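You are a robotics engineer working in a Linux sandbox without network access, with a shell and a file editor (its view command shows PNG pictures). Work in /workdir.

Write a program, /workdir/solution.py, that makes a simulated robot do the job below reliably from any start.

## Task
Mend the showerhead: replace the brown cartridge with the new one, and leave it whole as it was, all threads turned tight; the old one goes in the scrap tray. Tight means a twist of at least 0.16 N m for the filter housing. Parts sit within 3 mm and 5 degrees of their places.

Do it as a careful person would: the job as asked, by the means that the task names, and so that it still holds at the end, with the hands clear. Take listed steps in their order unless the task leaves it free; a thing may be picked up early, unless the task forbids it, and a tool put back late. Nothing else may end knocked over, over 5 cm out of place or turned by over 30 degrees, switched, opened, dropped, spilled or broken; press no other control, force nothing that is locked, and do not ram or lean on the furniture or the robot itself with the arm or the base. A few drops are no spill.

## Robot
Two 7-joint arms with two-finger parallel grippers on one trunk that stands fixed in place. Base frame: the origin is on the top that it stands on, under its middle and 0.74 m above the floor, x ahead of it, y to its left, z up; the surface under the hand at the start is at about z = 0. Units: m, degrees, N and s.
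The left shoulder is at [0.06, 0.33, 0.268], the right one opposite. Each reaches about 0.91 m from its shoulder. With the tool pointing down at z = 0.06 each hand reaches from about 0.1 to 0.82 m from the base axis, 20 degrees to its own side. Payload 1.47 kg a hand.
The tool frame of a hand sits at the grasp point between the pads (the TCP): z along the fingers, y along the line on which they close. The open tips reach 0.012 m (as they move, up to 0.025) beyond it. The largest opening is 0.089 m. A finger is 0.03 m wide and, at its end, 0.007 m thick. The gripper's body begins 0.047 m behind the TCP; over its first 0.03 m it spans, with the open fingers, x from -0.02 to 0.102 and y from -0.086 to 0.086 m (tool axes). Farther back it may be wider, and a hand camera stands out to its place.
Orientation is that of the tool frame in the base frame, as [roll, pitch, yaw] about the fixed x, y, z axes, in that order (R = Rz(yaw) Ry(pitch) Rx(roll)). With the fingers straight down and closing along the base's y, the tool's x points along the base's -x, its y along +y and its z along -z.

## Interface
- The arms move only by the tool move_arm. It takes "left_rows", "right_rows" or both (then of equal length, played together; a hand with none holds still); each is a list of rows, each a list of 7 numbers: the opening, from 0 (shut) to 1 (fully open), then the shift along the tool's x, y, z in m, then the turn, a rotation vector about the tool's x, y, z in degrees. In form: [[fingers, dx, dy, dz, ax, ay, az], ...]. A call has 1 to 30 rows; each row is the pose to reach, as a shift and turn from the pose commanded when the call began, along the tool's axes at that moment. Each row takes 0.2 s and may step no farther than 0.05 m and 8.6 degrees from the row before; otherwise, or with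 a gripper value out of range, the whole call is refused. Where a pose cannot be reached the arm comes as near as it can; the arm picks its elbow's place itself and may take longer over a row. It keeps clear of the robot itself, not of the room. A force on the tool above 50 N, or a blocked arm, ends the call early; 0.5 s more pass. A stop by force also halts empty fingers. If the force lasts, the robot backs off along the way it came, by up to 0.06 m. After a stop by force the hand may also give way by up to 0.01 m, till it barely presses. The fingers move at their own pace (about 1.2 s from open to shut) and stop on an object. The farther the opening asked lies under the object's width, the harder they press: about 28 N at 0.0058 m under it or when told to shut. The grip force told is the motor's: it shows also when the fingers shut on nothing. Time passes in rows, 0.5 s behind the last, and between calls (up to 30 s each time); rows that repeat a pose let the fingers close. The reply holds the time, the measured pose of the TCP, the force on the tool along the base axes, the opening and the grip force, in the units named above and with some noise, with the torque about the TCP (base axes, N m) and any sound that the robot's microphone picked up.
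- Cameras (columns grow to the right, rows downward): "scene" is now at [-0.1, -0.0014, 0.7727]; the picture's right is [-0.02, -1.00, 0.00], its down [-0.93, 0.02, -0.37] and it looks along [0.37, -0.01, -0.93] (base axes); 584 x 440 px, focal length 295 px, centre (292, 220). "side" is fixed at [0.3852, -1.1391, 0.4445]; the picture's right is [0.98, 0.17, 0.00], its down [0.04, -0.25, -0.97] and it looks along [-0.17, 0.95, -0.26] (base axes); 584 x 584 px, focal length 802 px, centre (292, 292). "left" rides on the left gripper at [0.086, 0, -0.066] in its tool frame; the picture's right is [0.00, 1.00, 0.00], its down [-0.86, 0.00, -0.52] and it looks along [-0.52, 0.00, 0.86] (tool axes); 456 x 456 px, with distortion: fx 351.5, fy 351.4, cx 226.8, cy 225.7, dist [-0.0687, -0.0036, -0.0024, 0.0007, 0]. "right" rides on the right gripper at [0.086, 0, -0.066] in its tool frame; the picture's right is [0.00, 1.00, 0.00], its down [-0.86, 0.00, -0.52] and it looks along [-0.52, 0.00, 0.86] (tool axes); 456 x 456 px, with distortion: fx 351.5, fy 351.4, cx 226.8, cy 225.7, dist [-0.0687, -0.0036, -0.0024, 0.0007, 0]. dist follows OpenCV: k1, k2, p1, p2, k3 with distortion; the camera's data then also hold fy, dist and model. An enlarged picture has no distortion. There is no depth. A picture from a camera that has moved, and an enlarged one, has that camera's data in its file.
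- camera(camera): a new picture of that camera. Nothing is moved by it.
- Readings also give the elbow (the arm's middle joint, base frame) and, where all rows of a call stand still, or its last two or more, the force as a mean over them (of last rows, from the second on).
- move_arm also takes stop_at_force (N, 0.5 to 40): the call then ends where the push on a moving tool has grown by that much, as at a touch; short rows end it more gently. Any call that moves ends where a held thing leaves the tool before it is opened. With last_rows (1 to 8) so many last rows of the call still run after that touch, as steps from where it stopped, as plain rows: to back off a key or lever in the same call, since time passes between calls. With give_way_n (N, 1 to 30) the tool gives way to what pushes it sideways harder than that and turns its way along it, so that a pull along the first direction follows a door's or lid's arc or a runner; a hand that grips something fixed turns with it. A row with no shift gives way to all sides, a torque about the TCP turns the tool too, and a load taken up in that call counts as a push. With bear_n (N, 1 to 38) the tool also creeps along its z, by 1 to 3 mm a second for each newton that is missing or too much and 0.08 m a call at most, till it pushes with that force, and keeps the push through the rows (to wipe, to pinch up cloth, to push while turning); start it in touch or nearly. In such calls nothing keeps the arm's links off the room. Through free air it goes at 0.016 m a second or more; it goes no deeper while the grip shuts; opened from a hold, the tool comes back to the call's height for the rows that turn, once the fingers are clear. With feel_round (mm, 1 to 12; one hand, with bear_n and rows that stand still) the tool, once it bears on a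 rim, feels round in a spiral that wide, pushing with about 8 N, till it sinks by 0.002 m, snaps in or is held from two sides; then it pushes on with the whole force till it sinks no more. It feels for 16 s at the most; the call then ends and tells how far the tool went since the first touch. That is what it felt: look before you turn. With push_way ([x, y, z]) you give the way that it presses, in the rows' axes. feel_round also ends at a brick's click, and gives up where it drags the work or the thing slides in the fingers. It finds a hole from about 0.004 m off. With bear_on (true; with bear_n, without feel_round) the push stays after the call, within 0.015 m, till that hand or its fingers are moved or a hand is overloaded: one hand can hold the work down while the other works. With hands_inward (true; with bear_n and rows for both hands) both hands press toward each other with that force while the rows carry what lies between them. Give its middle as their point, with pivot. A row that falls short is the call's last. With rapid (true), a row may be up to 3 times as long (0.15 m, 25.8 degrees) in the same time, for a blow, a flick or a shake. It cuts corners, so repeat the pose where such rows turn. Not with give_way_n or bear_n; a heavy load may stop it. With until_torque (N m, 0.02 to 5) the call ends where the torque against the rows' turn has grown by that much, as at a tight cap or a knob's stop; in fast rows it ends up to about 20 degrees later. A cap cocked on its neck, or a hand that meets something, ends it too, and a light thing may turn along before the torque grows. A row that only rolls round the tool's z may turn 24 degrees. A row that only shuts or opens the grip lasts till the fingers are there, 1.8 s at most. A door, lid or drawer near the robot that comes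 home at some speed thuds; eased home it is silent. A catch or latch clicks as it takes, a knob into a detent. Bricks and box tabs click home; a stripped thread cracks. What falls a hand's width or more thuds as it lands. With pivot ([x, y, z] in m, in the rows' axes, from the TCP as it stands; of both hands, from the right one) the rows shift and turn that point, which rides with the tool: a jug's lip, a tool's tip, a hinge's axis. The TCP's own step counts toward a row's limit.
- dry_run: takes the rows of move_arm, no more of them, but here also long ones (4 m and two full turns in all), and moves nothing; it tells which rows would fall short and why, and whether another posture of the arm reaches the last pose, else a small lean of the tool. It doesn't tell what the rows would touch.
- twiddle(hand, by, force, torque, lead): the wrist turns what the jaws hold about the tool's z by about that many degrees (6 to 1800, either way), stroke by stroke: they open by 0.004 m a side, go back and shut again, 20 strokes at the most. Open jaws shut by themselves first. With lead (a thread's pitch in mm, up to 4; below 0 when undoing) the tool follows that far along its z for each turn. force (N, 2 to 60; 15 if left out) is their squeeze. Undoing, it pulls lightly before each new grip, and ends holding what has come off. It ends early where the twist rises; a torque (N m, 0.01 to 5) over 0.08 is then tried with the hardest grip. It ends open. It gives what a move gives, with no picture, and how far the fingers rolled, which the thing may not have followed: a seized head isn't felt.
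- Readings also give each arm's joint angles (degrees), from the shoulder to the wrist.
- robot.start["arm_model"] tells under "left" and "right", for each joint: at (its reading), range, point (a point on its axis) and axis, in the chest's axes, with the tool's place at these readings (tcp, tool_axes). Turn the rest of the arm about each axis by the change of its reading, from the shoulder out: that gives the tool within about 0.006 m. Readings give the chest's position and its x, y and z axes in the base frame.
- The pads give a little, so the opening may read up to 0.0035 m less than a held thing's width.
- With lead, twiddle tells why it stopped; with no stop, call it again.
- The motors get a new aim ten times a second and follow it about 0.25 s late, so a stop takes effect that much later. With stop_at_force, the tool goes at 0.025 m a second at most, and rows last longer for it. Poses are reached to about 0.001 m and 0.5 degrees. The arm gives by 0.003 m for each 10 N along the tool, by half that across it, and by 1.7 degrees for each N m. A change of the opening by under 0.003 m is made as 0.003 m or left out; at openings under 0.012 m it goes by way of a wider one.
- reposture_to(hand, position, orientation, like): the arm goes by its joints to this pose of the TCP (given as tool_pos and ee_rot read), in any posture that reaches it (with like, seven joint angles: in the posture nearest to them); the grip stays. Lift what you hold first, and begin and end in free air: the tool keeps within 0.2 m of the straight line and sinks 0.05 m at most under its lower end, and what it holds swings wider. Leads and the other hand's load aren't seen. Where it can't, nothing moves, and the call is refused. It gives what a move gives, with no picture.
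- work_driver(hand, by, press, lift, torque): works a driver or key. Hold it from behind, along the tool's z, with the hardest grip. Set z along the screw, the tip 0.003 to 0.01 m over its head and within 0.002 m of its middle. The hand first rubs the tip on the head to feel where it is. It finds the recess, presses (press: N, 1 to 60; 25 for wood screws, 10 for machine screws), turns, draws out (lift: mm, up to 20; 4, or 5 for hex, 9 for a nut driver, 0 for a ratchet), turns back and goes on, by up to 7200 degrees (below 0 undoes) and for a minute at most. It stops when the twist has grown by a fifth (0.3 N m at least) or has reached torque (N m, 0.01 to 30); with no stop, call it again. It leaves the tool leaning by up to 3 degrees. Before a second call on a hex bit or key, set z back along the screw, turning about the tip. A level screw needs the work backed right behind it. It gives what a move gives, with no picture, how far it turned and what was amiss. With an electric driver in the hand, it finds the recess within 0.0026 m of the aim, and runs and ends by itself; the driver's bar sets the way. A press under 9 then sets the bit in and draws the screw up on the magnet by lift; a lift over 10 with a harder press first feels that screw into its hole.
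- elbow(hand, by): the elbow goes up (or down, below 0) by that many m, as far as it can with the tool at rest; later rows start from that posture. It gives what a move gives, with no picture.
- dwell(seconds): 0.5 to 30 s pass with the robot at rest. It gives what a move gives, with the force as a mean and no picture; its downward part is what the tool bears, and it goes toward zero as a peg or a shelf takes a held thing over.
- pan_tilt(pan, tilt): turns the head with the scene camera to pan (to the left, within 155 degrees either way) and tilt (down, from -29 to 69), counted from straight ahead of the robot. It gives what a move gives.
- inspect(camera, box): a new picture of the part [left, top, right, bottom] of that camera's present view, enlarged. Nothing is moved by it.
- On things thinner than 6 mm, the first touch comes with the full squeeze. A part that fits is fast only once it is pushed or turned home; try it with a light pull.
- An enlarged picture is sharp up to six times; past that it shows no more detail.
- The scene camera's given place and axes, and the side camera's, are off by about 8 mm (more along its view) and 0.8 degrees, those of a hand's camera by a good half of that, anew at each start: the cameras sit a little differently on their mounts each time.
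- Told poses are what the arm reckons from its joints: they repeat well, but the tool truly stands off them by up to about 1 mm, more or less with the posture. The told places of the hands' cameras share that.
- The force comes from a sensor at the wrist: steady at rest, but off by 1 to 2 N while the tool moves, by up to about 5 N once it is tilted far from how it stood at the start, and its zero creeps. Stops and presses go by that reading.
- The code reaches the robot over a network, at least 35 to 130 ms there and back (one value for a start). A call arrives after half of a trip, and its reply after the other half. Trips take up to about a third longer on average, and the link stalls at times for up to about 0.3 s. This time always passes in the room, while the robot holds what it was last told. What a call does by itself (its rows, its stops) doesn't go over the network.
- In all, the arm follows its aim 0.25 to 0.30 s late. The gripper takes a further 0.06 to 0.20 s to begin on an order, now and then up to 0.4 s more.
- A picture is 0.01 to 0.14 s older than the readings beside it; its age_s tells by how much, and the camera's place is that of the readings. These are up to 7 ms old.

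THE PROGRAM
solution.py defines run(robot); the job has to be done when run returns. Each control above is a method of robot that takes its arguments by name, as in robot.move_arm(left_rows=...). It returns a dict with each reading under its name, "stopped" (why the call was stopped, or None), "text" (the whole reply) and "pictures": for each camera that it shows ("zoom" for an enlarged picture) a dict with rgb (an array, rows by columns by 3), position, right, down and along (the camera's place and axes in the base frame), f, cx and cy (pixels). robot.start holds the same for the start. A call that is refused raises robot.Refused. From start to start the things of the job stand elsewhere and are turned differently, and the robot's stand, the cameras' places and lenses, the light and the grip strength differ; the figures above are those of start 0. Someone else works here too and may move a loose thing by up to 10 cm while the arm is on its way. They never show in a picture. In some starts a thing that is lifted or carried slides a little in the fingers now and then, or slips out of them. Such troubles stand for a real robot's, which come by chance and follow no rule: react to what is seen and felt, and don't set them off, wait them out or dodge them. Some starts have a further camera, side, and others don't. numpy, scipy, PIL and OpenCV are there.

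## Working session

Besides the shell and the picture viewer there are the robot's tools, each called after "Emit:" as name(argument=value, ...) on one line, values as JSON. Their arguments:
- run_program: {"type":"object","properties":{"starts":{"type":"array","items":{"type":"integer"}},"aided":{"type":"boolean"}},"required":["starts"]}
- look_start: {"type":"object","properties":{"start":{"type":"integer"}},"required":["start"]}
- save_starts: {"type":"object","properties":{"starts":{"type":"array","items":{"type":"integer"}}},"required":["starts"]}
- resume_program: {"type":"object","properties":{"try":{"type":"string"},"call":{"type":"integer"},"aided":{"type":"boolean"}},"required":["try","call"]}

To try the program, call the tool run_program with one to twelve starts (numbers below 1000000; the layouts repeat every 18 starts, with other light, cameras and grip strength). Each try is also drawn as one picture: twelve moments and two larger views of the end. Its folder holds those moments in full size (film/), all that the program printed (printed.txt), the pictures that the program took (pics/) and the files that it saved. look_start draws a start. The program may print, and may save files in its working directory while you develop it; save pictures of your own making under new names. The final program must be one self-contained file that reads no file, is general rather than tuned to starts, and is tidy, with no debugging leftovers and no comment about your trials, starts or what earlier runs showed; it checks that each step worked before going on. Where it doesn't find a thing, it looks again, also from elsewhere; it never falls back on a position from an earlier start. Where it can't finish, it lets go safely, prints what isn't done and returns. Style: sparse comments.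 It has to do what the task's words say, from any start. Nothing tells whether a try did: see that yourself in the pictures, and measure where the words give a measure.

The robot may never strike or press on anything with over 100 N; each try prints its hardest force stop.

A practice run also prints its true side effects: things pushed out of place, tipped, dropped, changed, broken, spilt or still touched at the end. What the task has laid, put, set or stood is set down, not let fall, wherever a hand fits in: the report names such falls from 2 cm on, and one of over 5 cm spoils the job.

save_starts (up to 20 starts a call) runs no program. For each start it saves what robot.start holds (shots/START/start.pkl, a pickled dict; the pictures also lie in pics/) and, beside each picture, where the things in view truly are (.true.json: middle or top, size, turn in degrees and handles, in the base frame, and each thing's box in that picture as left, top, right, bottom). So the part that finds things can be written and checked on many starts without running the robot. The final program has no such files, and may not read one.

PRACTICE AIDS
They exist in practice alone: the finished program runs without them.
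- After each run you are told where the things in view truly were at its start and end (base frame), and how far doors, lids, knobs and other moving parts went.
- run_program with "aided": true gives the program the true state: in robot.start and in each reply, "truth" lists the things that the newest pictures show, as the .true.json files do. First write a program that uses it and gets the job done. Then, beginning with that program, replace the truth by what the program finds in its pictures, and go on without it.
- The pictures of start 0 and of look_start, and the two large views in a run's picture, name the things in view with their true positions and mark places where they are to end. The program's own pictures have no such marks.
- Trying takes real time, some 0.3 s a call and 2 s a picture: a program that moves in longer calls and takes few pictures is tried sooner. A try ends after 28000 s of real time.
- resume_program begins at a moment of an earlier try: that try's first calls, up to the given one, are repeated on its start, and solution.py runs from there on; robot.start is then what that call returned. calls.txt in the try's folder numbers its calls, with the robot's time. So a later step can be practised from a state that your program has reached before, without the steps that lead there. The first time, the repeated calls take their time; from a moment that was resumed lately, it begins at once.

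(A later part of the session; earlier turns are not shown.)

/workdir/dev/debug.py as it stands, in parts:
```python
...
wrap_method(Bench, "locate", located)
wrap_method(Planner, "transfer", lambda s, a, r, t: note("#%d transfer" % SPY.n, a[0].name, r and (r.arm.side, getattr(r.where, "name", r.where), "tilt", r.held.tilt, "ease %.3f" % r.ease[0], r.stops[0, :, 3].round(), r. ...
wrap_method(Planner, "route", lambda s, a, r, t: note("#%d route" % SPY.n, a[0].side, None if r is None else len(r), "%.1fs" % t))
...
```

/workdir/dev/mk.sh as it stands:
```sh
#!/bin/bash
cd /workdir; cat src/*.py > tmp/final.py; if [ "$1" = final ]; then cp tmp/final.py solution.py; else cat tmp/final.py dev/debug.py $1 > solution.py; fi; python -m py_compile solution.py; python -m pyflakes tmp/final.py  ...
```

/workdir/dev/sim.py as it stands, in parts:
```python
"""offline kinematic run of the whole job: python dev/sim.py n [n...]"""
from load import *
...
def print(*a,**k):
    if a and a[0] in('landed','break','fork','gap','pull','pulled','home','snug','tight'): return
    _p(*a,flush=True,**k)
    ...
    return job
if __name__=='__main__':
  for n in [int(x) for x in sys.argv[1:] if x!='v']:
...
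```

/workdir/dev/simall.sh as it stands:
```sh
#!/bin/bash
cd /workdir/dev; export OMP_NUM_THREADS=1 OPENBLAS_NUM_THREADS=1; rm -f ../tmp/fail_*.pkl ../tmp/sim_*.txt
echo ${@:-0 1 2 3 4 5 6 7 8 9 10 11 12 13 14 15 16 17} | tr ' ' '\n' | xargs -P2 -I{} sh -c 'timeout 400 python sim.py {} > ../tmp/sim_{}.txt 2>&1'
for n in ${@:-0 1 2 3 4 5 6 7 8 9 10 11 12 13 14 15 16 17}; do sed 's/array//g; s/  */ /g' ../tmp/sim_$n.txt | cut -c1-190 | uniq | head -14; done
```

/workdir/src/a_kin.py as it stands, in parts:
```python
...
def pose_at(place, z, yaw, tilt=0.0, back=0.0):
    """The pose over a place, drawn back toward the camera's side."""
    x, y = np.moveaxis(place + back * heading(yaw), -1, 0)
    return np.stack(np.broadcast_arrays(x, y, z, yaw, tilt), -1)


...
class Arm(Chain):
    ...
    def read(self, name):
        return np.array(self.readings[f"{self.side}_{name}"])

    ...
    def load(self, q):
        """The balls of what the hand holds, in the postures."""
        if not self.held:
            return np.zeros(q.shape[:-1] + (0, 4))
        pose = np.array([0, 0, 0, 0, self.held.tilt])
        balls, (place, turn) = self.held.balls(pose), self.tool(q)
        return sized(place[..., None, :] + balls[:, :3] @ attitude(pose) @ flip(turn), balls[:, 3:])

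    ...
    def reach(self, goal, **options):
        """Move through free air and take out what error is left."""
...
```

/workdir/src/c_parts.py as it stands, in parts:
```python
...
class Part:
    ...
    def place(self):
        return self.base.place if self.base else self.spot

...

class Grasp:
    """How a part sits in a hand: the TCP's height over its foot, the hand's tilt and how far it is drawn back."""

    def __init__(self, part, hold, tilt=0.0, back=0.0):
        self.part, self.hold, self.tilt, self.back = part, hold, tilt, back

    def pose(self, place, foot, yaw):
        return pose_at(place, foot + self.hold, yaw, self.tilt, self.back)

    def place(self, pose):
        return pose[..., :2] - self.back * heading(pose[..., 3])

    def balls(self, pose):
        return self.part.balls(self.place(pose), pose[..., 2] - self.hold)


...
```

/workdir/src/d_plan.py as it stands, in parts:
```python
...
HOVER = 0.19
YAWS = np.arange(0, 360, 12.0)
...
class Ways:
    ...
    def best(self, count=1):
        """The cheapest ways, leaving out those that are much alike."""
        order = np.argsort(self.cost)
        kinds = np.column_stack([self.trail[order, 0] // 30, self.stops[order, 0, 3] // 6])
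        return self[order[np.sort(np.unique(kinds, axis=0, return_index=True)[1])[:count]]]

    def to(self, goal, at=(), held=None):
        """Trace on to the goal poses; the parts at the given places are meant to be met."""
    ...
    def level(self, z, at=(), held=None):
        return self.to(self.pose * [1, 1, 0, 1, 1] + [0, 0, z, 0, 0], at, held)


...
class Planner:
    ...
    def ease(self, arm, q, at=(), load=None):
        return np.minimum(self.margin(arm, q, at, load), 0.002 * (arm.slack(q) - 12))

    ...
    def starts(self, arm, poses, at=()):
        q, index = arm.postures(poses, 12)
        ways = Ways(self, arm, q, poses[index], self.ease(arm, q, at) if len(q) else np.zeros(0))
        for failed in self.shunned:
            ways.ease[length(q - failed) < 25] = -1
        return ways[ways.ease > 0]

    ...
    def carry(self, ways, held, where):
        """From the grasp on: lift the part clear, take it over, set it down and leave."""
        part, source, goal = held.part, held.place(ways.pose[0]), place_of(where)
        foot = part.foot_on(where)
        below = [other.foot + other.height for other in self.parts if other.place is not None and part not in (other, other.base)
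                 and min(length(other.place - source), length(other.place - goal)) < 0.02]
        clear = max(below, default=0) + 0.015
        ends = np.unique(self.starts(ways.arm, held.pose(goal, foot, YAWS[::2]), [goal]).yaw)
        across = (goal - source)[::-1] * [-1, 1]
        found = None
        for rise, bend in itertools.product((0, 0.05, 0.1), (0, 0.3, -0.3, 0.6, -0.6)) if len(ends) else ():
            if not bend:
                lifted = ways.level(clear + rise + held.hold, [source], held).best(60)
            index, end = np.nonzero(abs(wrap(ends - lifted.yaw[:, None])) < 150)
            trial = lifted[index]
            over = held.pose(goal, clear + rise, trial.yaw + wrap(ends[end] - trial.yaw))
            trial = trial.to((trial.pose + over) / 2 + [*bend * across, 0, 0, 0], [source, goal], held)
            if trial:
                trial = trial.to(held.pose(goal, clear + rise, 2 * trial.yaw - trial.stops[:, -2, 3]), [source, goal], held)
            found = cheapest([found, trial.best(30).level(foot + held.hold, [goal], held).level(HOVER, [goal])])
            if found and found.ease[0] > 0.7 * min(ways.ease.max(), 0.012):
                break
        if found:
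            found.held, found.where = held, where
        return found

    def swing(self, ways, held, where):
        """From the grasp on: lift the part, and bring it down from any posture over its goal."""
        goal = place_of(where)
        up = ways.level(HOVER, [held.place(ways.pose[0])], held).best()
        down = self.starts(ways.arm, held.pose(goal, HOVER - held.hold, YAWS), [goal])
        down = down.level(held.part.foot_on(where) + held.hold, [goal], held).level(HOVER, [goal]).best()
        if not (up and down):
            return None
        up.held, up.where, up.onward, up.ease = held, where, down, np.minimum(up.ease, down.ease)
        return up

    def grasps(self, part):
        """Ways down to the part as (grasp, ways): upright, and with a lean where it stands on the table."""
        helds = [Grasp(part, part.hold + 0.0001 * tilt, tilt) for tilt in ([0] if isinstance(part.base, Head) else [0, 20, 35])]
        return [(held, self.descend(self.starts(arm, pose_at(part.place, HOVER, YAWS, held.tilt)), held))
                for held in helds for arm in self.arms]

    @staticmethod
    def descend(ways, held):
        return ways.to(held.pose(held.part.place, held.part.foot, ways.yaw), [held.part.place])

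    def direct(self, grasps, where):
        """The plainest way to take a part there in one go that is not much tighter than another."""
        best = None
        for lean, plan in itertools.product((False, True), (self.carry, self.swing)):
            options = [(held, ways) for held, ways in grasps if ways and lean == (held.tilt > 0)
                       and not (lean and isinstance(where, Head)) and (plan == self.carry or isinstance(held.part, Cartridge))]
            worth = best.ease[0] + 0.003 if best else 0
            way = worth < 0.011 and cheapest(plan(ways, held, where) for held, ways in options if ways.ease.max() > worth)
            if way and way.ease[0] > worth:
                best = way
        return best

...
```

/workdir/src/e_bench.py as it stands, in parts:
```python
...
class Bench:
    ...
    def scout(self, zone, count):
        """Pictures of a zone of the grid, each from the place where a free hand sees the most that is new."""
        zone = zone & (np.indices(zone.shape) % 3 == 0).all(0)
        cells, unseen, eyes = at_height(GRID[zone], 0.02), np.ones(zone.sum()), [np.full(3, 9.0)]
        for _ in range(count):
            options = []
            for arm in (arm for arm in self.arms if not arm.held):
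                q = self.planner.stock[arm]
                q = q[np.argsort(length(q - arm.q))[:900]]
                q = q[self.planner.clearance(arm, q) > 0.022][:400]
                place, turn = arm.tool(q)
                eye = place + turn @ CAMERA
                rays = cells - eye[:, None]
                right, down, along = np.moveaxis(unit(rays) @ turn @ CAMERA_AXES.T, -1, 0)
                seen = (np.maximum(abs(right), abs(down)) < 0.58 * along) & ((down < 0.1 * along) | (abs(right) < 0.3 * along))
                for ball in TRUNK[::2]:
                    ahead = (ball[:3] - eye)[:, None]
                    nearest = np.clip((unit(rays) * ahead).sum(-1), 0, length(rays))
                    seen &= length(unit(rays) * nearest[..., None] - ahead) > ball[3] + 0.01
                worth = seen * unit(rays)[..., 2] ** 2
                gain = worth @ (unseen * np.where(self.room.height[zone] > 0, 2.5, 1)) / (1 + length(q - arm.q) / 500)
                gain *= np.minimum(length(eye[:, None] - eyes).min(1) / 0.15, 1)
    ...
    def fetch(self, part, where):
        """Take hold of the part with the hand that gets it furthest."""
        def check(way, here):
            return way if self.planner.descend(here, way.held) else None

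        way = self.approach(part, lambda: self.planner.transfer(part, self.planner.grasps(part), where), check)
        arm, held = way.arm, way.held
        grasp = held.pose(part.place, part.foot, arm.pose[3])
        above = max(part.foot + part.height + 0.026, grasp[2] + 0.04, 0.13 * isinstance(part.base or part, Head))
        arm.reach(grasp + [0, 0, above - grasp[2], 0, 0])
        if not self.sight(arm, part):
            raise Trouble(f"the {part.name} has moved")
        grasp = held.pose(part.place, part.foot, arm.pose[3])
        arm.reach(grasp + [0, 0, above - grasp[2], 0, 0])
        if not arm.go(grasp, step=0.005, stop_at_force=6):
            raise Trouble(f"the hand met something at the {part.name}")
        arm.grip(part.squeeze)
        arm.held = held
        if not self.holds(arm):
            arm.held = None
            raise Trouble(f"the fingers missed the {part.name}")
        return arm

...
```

View /workdir/tmp/v.png

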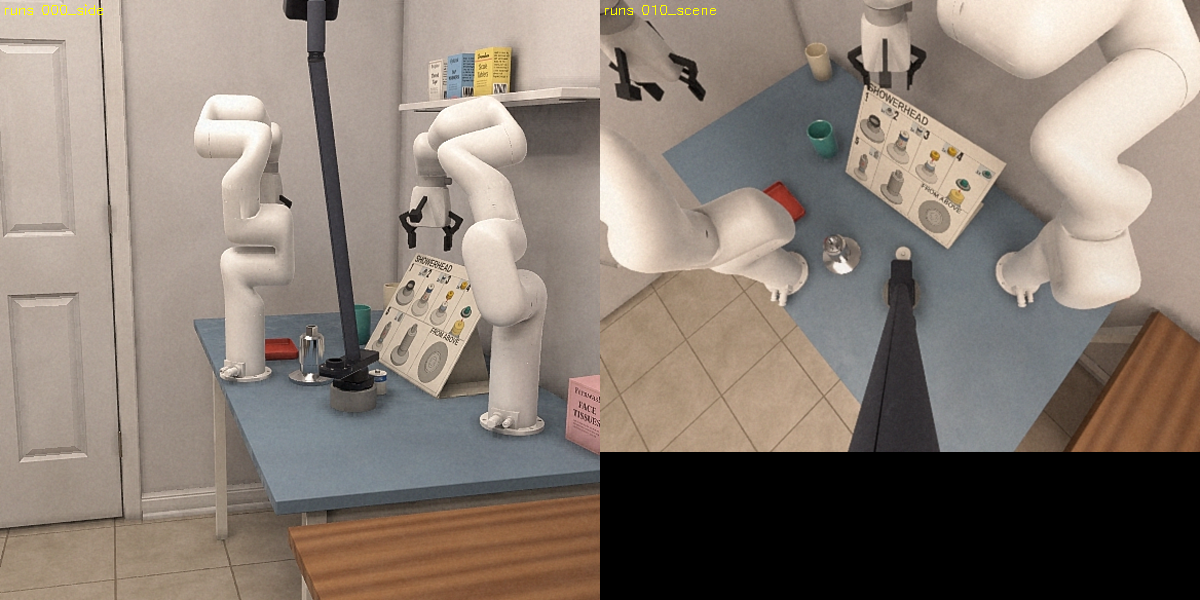

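```bash
cd /workdir && python - <<'EOF'
s=open('src/c_parts.py').read()
a=s.index('class Grasp:'); b=s.index('    def place(self, pose):')
s=s[:a]+'''class Grasp:
    """How a part sits in a hand: the TCP's height over its foot, the hand's tilt and how far it is drawn back."""

    def __init__(self, part, hold, tilt=0.0, back=0.0, slant=0.0):
        self.part, self.hold, self.tilt, self.back, self.slant = part, hold, tilt, back, slant

    def pose(self, place, foot, yaw):
        return pose_at(place, foot + self.hold, yaw, self.tilt, self.back)

    def raised(self, pose, z):
        """The pose at the height z on the line by which the hand comes and goes."""
        return pose_at(pose[..., :2], z, pose[..., 3], self.tilt, self.slant * (z - pose[..., 2:3]))

'''+s[b:]
open('src/c_parts.py','w').write(s)
s=open('src/d_plan.py').read()
s=s.replace('''        helds = [Grasp(part, part.hold + 0.0001 * tilt, tilt) for tilt in ([0] if isinstance(part.base, Head) else [0, 20, 35])]
        return [(held, self.descend(self.starts(arm, pose_at(part.place, HOVER, YAWS, held.tilt)), held))
                for held in helds for arm in self.arms]
''','''        options = []
        for tilt, slant in ((0, 0), (15, 0.27), (30, 0.5), (10, 0), (20, 0.15), (-15, -0.1)):
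            if tilt and (part.base or tilt != 15 and any(ways.ease.max(initial=0) > 0.006 for _, ways in options)):
                break
            held = Grasp(part, part.hold + 0.0001 * abs(tilt), tilt, slant=slant)
            above = held.raised(held.pose(part.place, part.foot, YAWS + tilt / 2), HOVER)
            options += [(held, self.descend(self.starts(arm, above), held)) for arm in self.arms]
        return options
''')
s=s.replace("lifted = ways.level(clear + rise + held.hold, [source], held).best(60)","lifted = ways.to(held.raised(ways.pose, clear + rise + held.hold), [source], held).best(60)")
s=s.replace("up = ways.level(HOVER, [held.place(ways.pose[0])], held).best()","up = ways.to(held.raised(ways.pose, HOVER), [held.place(ways.pose[0])], held).best()")
s=s.replace("lean == (held.tilt > 0)","lean == bool(held.tilt)")
open('src/d_plan.py','w').write(s)
s=open('src/e_bench.py').read()
s=s.replace("arm.reach(grasp + [0, 0, above - grasp[2], 0, 0])","arm.reach(held.raised(grasp, above))")
open('src/e_bench.py','w').write(s)
s=open('dev/sim.py').read()
s=s.replace("if a and a[0] in(","if a and isinstance(a[0],str) and a[0] in(")
open('dev/sim.py','w').write(s)
EOF
dev/simall.sh 8 0 6 3
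```

```text
== layout 8
bench [0.112 0.174] [0.112 0.174] 0.015 1
 transfer new cartridge ('left', ([-0.02, -0.17]), 'tilt', 15, 'swing', 'ease 0.004') 15.6s
 transfer new cartridge ('left', ([0.25, 0.19]), 'tilt', 15, '', 'ease 0.004') 8.1s
 transfer new cartridge ('left', ([0.25, 0.19]), 'tilt', 15, '', 'ease 0.004') 5.1s
 done 60s
== layout 0
bench [ 0.208 -0.071] [ 0.208 -0.071] 0.024 1
 transfer new cartridge ('left', ([ 0.1 , -0.17]), 'tilt', 30, 'swing', 'ease 0.015') 16.0s
 done 51s
== layout 6
bench [ 0.181 -0.111] [ 0.181 -0.111] 0.033 1
 done 29s
== layout 3
bench [ 0.109 -0.151] [ 0.109 -0.151] 0.028 1
 route right None 4.4s [-152. 14. 26. 76. 2. 96. 60.] [[135. -27. -86. 134. -3. 88. 36.]] 1
 done 25s
```

```bash
cd /workdir && sed -i 's/"tilt", r.held.tilt, /"tilt", r.held.tilt, "swing" * bool(r.onward), /' dev/debug.py && dev/mk.sh
```

```text
1503 tmp/final.py
```

Emit:
run_program(starts=[11,7,17], aided=true)

```text
start 11: the program ran to its end; ended at 575 s after 533 calls; force stops 0; side effects: sf spent is still touched; picture: runs/030_start11/film.png
truly, at the start (base frame, m): spray head middle [0.161, -0.027, 0.028], turned -90.0 degrees; new cartridge middle [0.182, -0.245, 0.027], turned -173.0 degrees; filter housing middle [0.161, -0.027, 0.088], turned -90.0 degrees; scrap tray top [0.227, 0.148, 0.004], turned -90.0 degrees; leaflet middle [0.473, -0.22, 0.133], turned -108.0 degrees; pen pot middle [0.365, 0.13, 0.05], turned -97.0 degrees; scrap tray middle [0.227, 0.148, 0.011], turned -90.0 degrees
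truly, at the end (base frame, m): spray head middle [0.161, -0.027, 0.028], turned -89.0 degrees; new cartridge middle [0.182, -0.245, 0.027], turned -173.0 degrees; vitamin cartridge middle [0.248, -0.14, 0.012], turned -87.0 degrees; strainer middle [0.248, -0.14, 0.026], turned -86.0 degrees; filter housing middle [0.07, -0.14, 0.044], turned 36.0 degrees; brown cartridge middle [0.205, 0.13, 0.114], turned -78.0 degrees; scrap tray top [0.227, 0.148, 0.004], turned -90.0 degrees; scrap tray middle [0.227, 0.148, 0.011], turned -90.0 degrees; pen pot middle [0.365, 0.13, 0.05], turned -97.0 degrees; leaflet middle [0.473, -0.22, 0.133], turned -108.0 degrees
#272 Trying again: the brown cartridge would not go to its place.
#308 Trying again: the brown cartridge would not go to its place.
#345 Trying again: the brown cartridge would not go to its place.
#382 Trying again: the brown cartridge would not go to its place.
#416 Trying again: the brown cartridge would not go to its place.
#453 Trying again: the brown cartridge would not go to its place.
#494 Trying again: the brown cartridge would not go to its place.
#531 Trying again: the brown cartridge would not go to its place.
#533 Stopped: the brown cartridge could not be moved.

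start 7: the program ran to its end; ended at 401 s after 270 calls; force stops 0; side effects: sf spent is still touched; picture: runs/030_start7/film.png
truly, at the start (base frame, m): spray head middle [0.128, 0.04, 0.028], turned 108.0 degrees; new cartridge middle [0.046, 0.152, 0.027], turned -88.0 degrees; filter housing middle [0.128, 0.04, 0.088], turned 108.0 degrees; scrap tray top [0.079, -0.189, 0.004], turned 87.0 degrees
truly, at the end (base frame, m): spray head middle [0.129, 0.038, 0.028], turned 120.0 degrees; new cartridge middle [0.046, 0.152, 0.027], turned -88.0 degrees; vitamin cartridge middle [0.25, 0.07, 0.012], turned 131.0 degrees; strainer middle [0.25, 0.07, 0.026], turned 131.0 degrees; filter housing middle [0.219, -0.08, 0.044], turned -120.0 degrees; brown cartridge middle [0.29, 0.157, 0.411], turned -7.0 degrees; scrap tray top [0.079, -0.189, 0.004], turned 87.0 degrees
#254 Trying again: reposture_to was refused: it found no way there; nothing moved.
#256 Trying again: there is no way to carry the brown cartridge.
#258 Trying again: there is no way to carry the brown cartridge.
#260 Trying again: there is no way to carry the brown cartridge.
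#262 Trying again: there is no way to carry the brown cartridge.
#264 Trying again: there is no way to carry the brown cartridge.
#266 Trying again: there is no way to carry the brown cartridge.
#268 Trying again: there is no way to carry the brown cartridge.
#270 Stopped: the brown cartridge could not be moved.

start 17: the program ran to its end; ended at 1029 s after 838 calls; force stops 0; side effects: sf spent is still touched; sf scrap is still touched; picture: runs/030_start17/film.png
truly, at the start (base frame, m): spray head middle [0.079, 0.144, 0.028], turned -123.0 degrees; new cartridge middle [0.216, 0.087, 0.027], turned 152.0 degrees; filter housing middle [0.079, 0.144, 0.088], turned -123.0 degrees; scrap tray top [0.219, 0.329, 0.004], turned -38.0 degrees; leaflet middle [0.474, 0.186, 0.133], turned -89.0 degrees; pen pot middle [0.365, 0.53, 0.05], turned -97.0 degrees; scrap tray middle [0.219, 0.329, 0.011], turned -38.0 degrees
truly, at the end (base frame, m): spray head middle [0.079, 0.144, 0.028], turned -103.0 degrees; new cartridge middle [0.08, 0.145, 0.051], turned -172.0 degrees; vitamin cartridge middle [0.19, 0.161, 0.012], turned -128.0 degrees; strainer middle [0.19, 0.161, 0.026], turned -128.0 degrees; filter housing middle [0.19, -0.05, 0.044], turned -85.0 degrees; brown cartridge middle [0.081, 0.142, 0.121], turned -37.0 degrees; scrap tray top [0.104, 0.163, 0.094], turned -48.0 degrees; scrap tray middle [0.104, 0.163, 0.101], turned -48.0 degrees; leaflet middle [0.474, 0.186, 0.133], turned -89.0 degrees
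#408 Trying again: reposture_to was refused: it found no way there; nothing moved.
#515 Trying again: the vitamin cartridge would not go to its place.
#596 Trying again: reposture_to was refused: it found no way there; nothing moved.
#671 Trying again: reposture_to was refused: it found no way there; nothing moved.
#701 Trying again: reposture_to was refused: it found no way there; nothing moved.
#709 Trying again: the right hand was stopped on its way.
#784 Trying again: reposture_to was refused: it found no way there; nothing moved.
#836 Trying again: reposture_to was refused: it found no way there; nothing moved.
#838 Stopped: the vitamin cartridge could not be moved.
```

```bash
cd /workdir; cat > dev/lg.sh <<'EOF'
#!/bin/bash
sed 's/array//g; s/  */ /g; s/np.float64//g' /workdir/runs/$1/log.txt | grep -v ' route [a-z]* [0-9]' | cut -c1-${2:-200}
EOF
chmod +x dev/lg.sh; dev/lg.sh 030_start11 | awk '/fork/{p=1} p' | head -20; echo; dev/lg.sh 030_start17 | awk '/fork/{p=1} p' | head -60
```

```text
#217 fork 0.0415 [-0.5 -0.7 6.5]
#222 gap 0.0415 [ 0.2 -0.1 0.1]
#223 pull [ 0.1 1.2 -6.1] [-0.4 -0.6 6.4]
#224 pulled [ 0.1 0.3 -0.5] [-0.6 -0.5 6.4] 0.0415
#230 transfer brown cartridge ('left', 'scrap tray', 'tilt', 15.0, 'swing', 'ease 0.030', ([-156., -156.]), ([0.1648, 0.19 ])) 0.6s
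#243 begin left [ 0.2202 0.1504 0.1895 -155.5531 15.4001] dq 2.0 ease 0.030 None
#244 locate scrap tray left True [0.2011 0.1359] err [-25.9 -12.1] z 0.232 None
#244 transfer brown cartridge ('left', 'scrap tray', 'tilt', 15.0, '', 'ease 0.017', ([-156., -156., -150., -144., -144., -144.]), ([0.1895, 0.1475, 0.1475, 0.1475, 0.0645, 0.19 ])) 0.2s
#250 locate scrap tray left True [0.2447 0.1515] err [17.7 3.5] z 0.192 None
#250 transfer brown cartridge ('left', 'scrap tray', 'tilt', 15.0, '', 'ease 0.024', ([-144., -144., -144., -144., -144., -144.]), ([0.148 , 0.1475, 0.1475, 0.1475, 0.0645, 0.19 ])) 0.2s
#256 locate scrap tray left True [0.2062 0.1321] err [-20.8 -15.9] z 0.190 None
#256 transfer brown cartridge ('left', 'scrap tray', 'tilt', 15.0, '', 'ease 0.016', ([-144., -144., -144., -144., -144., -144.]), ([0.1471, 0.1475, 0.1475, 0.1475, 0.0645, 0.19 ])) 0.2s
#263 locate scrap tray left True [0.2434 0.1508] err [16.4 2.8] z 0.191 None
#263 transfer brown cartridge ('left', 'scrap tray', 'tilt', 15.0, '', 'ease 0.024', ([-144., -144., -144., -144., -144., -144.]), ([0.1475, 0.1475, 0.1475, 0.1475, 0.0645, 0.19 ])) 0.2s
#272 locate scrap tray left True [0.2025 0.1309] err [-24.5 -17.1] z 0.192 None
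#272 Trying again: the brown cartridge would not go to its place.
#274 transfer brown cartridge ('left', 'scrap tray', 'tilt', 15.0, '', 'ease 0.015', ([-144., -144., -144., -144., -144., -144.]), ([0.1479, 0.1475, 0.1475, 0.1475, 0.0645, 0.19 ])) 0.2s
#282 locate scrap tray left True [0.2431 0.1507] err [16.1 2.7] z 0.190 None
#282 transfer brown cartridge ('left', 'scrap tray', 'tilt', 15.0, '', 'ease 0.024', ([-144., -144., -144., -144., -144., -144.]), ([0.1474, 0.1475, 0.1475, 0.1475, 0.0645, 0.19 ])) 0.2s
#288 locate scrap tray left True [0.2061 0.1327] err [-20.9 -15.3] z 0.191 None

#221 fork 0.042 [-0.4 -1.3 6.2]
#226 gap 0.0415 [-0.3 -0.5 0.6]
#227 pull [ 0.1 -0.7 -6.2] [-0.4 -1.3 6.3]
#228 pulled [-0.3 -0.5 -0.5] [-0.3 -1.3 6.3] 0.0415
#234 transfer brown cartridge ('left', 'scrap tray', 'tilt', 15.0, '', 'ease 0.011', ([-348., -348., -318., -288., -288., -288.]), ([0.165 , 0.1315, 0.1315, 0.1315, 0.0645, 0.19 ])) 0.1s
#244 locate scrap tray left True [0.2179 0.3245] err [-1.1 -4.5] z 0.169 None
#250 landed brown cartridge -0.1 [-0.5 0.2 4. ]
#253 transfer new cartridge ('right', 'spray head', 'tilt', 0, '', 'ease 0.031', ([132., 132., 132., 150., 168., 168., 168.]), ([0.19 , 0.056, 0.127, 0.127, 0.127, 0.08 , 0.19 ])) 3.8s
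#267 begin right [ 0.2199 0.0868 0.1902 -228.0002 -0.1 ] dq 1.0 ease 0.031 None
#268 locate new cartridge right True [0.2162 0.0858] err [ 0.2 -1.2] z 0.259 0
#271 locate new cartridge right True [0.2166 0.0862] err [ 0.6 -0.8] z 0.165 0
#274 transfer new cartridge ('right', 'spray head', 'tilt', 0, '', 'ease 0.031', ([-228., -228., -210., -192., -192., -192.]), ([0.056, 0.127, 0.127, 0.127, 0.08 , 0.19 ])) 0.1s
#283 locate spray head right True [0.0804 0.1444] err [ 0.4 -0.6] z 0.196 0
#297 landed new cartridge 1.0 [ 0.7 -3.5 18.2]
#307 begin right [ 0.0801 0.1448 0.1908 -192.1 -0. ] dq 2.0 ease 0.031 None
#308 locate spray head right True [0.08 0.1438] err [ 1. -0.2] z 0.259 0
#318 home 0.1023 [ 1.1 -5.7 18.1]
#321 transfer vitamin cartridge ('right', 'spray head', 'tilt', 0, '', 'ease 0.028', ([24., 24., 24., 24., 24., 24., 24.]), ([0.19 , 0.0265, 0.1195, 0.1195, 0.1195, 0.0985, 0.19 ])) 0.6s
#328 begin right [ 0.1898 0.1604 0.1897 -336. -0. ] dq 1.0 ease 0.028 None
#329 locate vitamin cartridge right False [0.19 0.1606] err None z 0.258 0
#332 locate vitamin cartridge right True [0.2168 0.3154] err None z 0.499 None
#332 transfer vitamin cartridge ('right', 'spray head', 'tilt', 0, '', 'ease 0.017', ([312., 312., 312., 324., 336., 336., 336.]), ([0.19 , 0.0265, 0.1195, 0.1195, 0.1195, 0.0985, 0.19 ])) 0.5s
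#341 begin right [ 0.2167 0.3147 0.1908 -408.2 -0.1 ] dq 2.0 ease 0.017 None
#342 locate vitamin cartridge right True [0.211 0.3142] err [ 21. 153.2] z 0.259 0
#346 locate vitamin cartridge right True [0.2114 0.3166] err None z 0.135 None
#351 transfer vitamin cartridge ('right', 'spray head', 'tilt', 0, '', 'ease 0.011', ([-408., -408., -408., -408., -408., -408.]), ([0.0265, 0.1195, 0.1195, 0.1195, 0.0985, 0.19 ])) 0.1s
#363 locate spray head right False [0.08 0.1438] err None z 0.188 0
#369 locate spray head left False [0.08 0.1438] err None z 0.481 0
#374 locate spray head left False [0.08 0.1438] err None z 0.450 0
#379 locate spray head left True [0.0766 0.1432] err [-2.4 -0.8] z 0.433 0
#379 transfer vitamin cartridge ('right', 'spray head', 'tilt', 0, '', 'ease 0.041', ([-408., -408., -408., -408., -408., -408.]), ([0.1198, 0.1195, 0.1195, 0.1195, 0.0985, 0.19 ])) 0.1s
#388 locate spray head right False [0.0766 0.1432] err None z 0.189 0
#393 locate spray head left False [0.0766 0.1432] err None z 0.482 0
#397 locate spray head left False [0.0766 0.1432] err None z 0.451 0
#402 locate spray head left True [0.0774 0.1434] err [-1.6 -0.6] z 0.432 0
#402 transfer vitamin cartridge ('right', 'spray head', 'tilt', 0, '', 'ease 0.041', ([-408., -408., -408., -408., -408., -408.]), ([0.1201, 0.1195, 0.1195, 0.1195, 0.0985, 0.19 ])) 0.1s
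#407 locate spray head right False [0.0774 0.1434] err None z 0.188 0
#408 Trying again: reposture_to was refused: it found no way there; nothing moved.
#410 transfer vitamin cartridge ('right', 'spray head', 'tilt', 0, '', 'ease 0.041', ([-408., -408., -408., -408., -408., -408.]), ([0.1194, 0.1195, 0.1195, 0.1195, 0.0985, 0.19 ])) 0.1s
#418 locate spray head right False [0.0774 0.1434] err None z 0.188 0
#423 locate spray head left False [0.0774 0.1434] err None z 0.481 0
#427 locate spray head left False [0.0774 0.1434] err None z 0.450 0
#431 locate spray head left True [0.0772 0.1432] err [-1.8 -0.8] z 0.432 0
#431 transfer vitamin cartridge ('right', 'spray head', 'tilt', 0, '', 'ease 0.041', ([-408., -408., -408., -408., -408., -408.]), ([0.1197, 0.1195, 0.1195, 0.1195, 0.0985, 0.19 ])) 0.1s
#438 locate spray head right False [0.0772 0.1432] err None z 0.188 0
#443 locate spray head left False [0.0772 0.1432] err None z 0.481 0
#447 locate spray head left False [0.0772 0.1432] err None z 0.450 0
#452 locate spray head left True [0.0776 0.143 ] err [-1.4 -1. ] z 0.432 0
#452 transfer vitamin cartridge ('right', 'spray head', 'tilt', 0, '', 'ease 0.041', ([-408., -408., -408., -408., -408., -408.]), ([0.1191, 0.1195, 0.1195, 0.1195, 0.0985, 0.19 ])) 0.1s
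#460 locate spray head right False [0.0776 0.143 ] err None z 0.188 0
#465 locate spray head left False [0.0776 0.143 ] err None z 0.481 0
#469 locate spray head left False [0.0776 0.143 ] err None z 0.450 0
#473 locate spray head left True [0.0774 0.1428] err [-1.6 -1.2] z 0.432 0
#473 transfer vitamin cartridge ('right', 'spray head', 'tilt', 0, '', 'ease 0.041', ([-408., -408., -408., -408., -408., -408.]), ([0.1192, 0.1195, 0.1195, 0.1195, 0.0985, 0.19 ])) 0.1s
#479 locate spray head right False [0.0774 0.1428] err None z 0.188 0
#483 locate spray head left False [0.0774 0.1428] err None z 0.481 0
#487 locate spray head left False [0.0774 0.1428] err None z 0.450 0
#492 locate spray head left True [0.0772 0.1434] err [-1.8 -0.6] z 0.432 0
#492 transfer vitamin cartridge ('right', 'spray head', 'tilt', 0, '', 'ease 0.041', ([-408., -408., -408., -408., -408., -408.]), ([0.1197, 0.1195, 0.1195, 0.1195, 0.0985, 0.19 ])) 0.1s
#503 locate spray head right False [0.0772 0.1434] err None z 0.188 0
```

View /workdir/runs/030_start17/film.png

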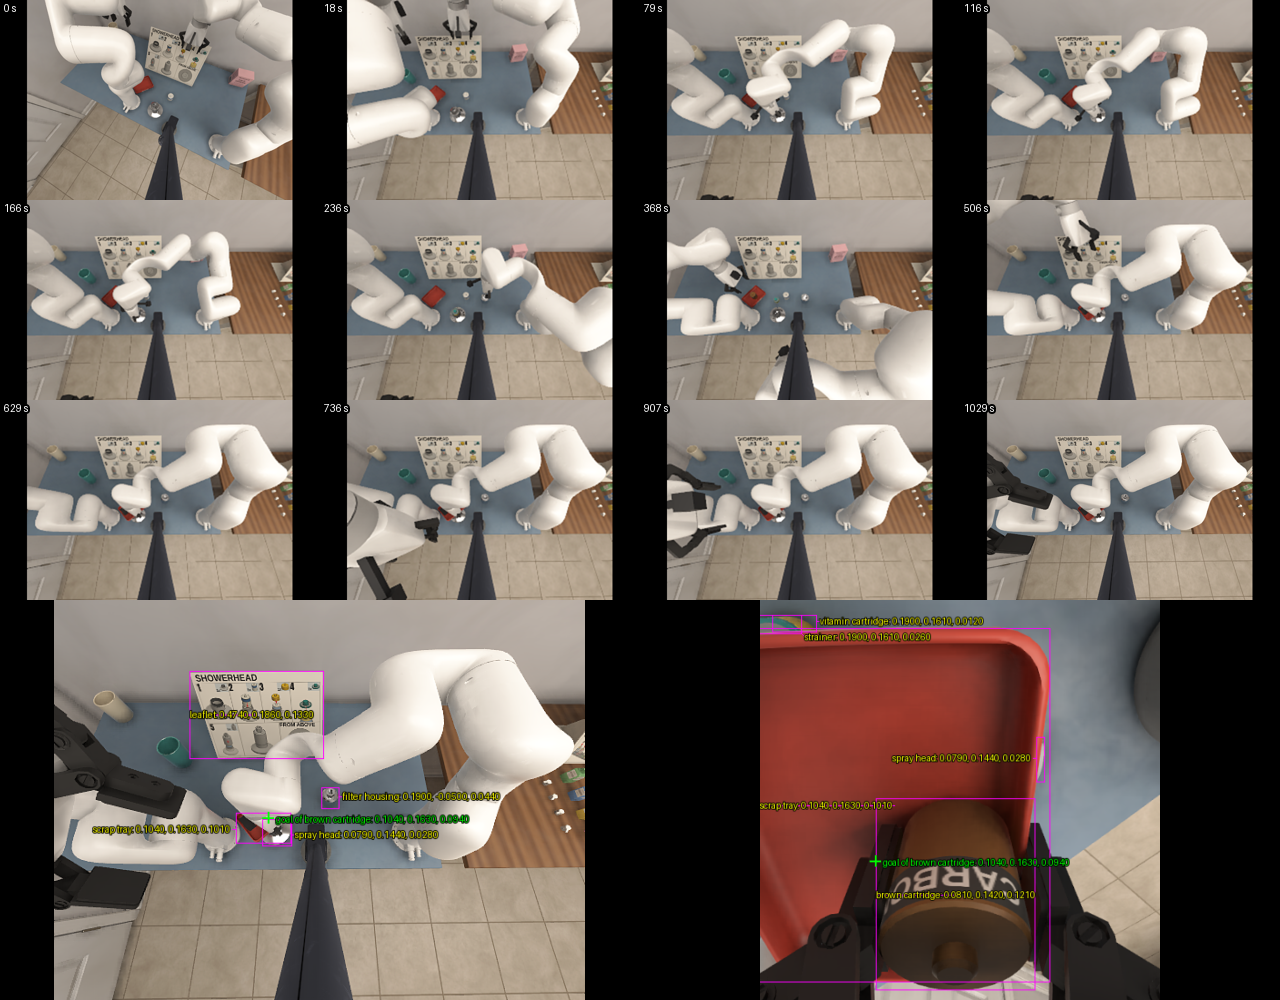

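```bash
cd /workdir && cat > dev/looks.py <<'EOF'
import pickle,sys,cv2,numpy as np
def show(items,cols=4,size=400):
    ims=[]
    for run,n in items:
        for l in pickle.load(open(f'/workdir/runs/{run}/looks.pkl','rb')):
            if l['n']==n:
                im=cv2.cvtColor(l['rgb'],cv2.COLOR_RGB2BGR).copy(); name,K,pl,ax=l['cam']
                h=np.unpackbits(l['hidden'])[:im.shape[0]*im.shape[1]].reshape(im.shape[:2])
                cs,_=cv2.findContours(h,cv2.RETR_LIST,cv2.CHAIN_APPROX_NONE); cv2.drawContours(im,cs,-1,(255,255,0),1)
                if l['place'] is not None:
                    p=K@ax@(np.array([*l['place'],l['foot']])-pl); cv2.drawMarker(im,(int(p[0]/p[2]),int(p[1]/p[2])),(0,255,0) if l['found'] else (0,0,255))
                im=cv2.resize(im,(size,size)); cv2.putText(im,f"{run[4:]} #{n} {l['name']}",(4,14),0,0.5,(0,255,255),1); ims.append(im); break
    while len(ims)%cols: ims.append(0*ims[0])
    cv2.imwrite('/workdir/tmp/v.png',np.vstack([np.hstack(ims[i:i+cols]) for i in range(0,len(ims),cols)]))
if __name__=='__main__':
    items=[]
    for a in sys.argv[1:]:
        r,ns=a.split(':'); items+=[(r,int(n)) for n in ns.split(',')]
    show(items,min(4,len(items)))
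EOF
python dev/looks.py 030_start17:329,332,342,283,244 030_start11:244,250,256; dev/lg.sh 030_start7 | awk '/fork/{p=1} p' | head -9; dev/lg.sh 030_start17 | grep -v locate | grep '  #\|^ #' | head
```

```text
#236 fork 0.0396 [-0.8 0.4 6.6]
#239 gap 0.0416 [0.1 0.2 0.2]
#240 pull [ 1.3 -1. -6.5] [-1. -0.8 6.9]
#241 pulled [-0.2 0.2 -0.5] [-1.1 -0.4 6.7] 0.0416
#245 transfer brown cartridge ('right', 'scrap tray', 'tilt', 15.0, 'swing', 'ease 0.011', ([168., 168.]), ([0.1647, 0.19 ])) 0.2s
#254 Trying again: reposture_to was refused: it found no way there; nothing moved.
#256 transfer brown cartridge None 5.3s
#256 Trying again: there is no way to carry the brown cartridge.
#258 transfer brown cartridge None 4.8s
 #709 move_arm ['stopped in row 1 (right hand): the held thing left the tool; the commanded pose is now the measured one']
```

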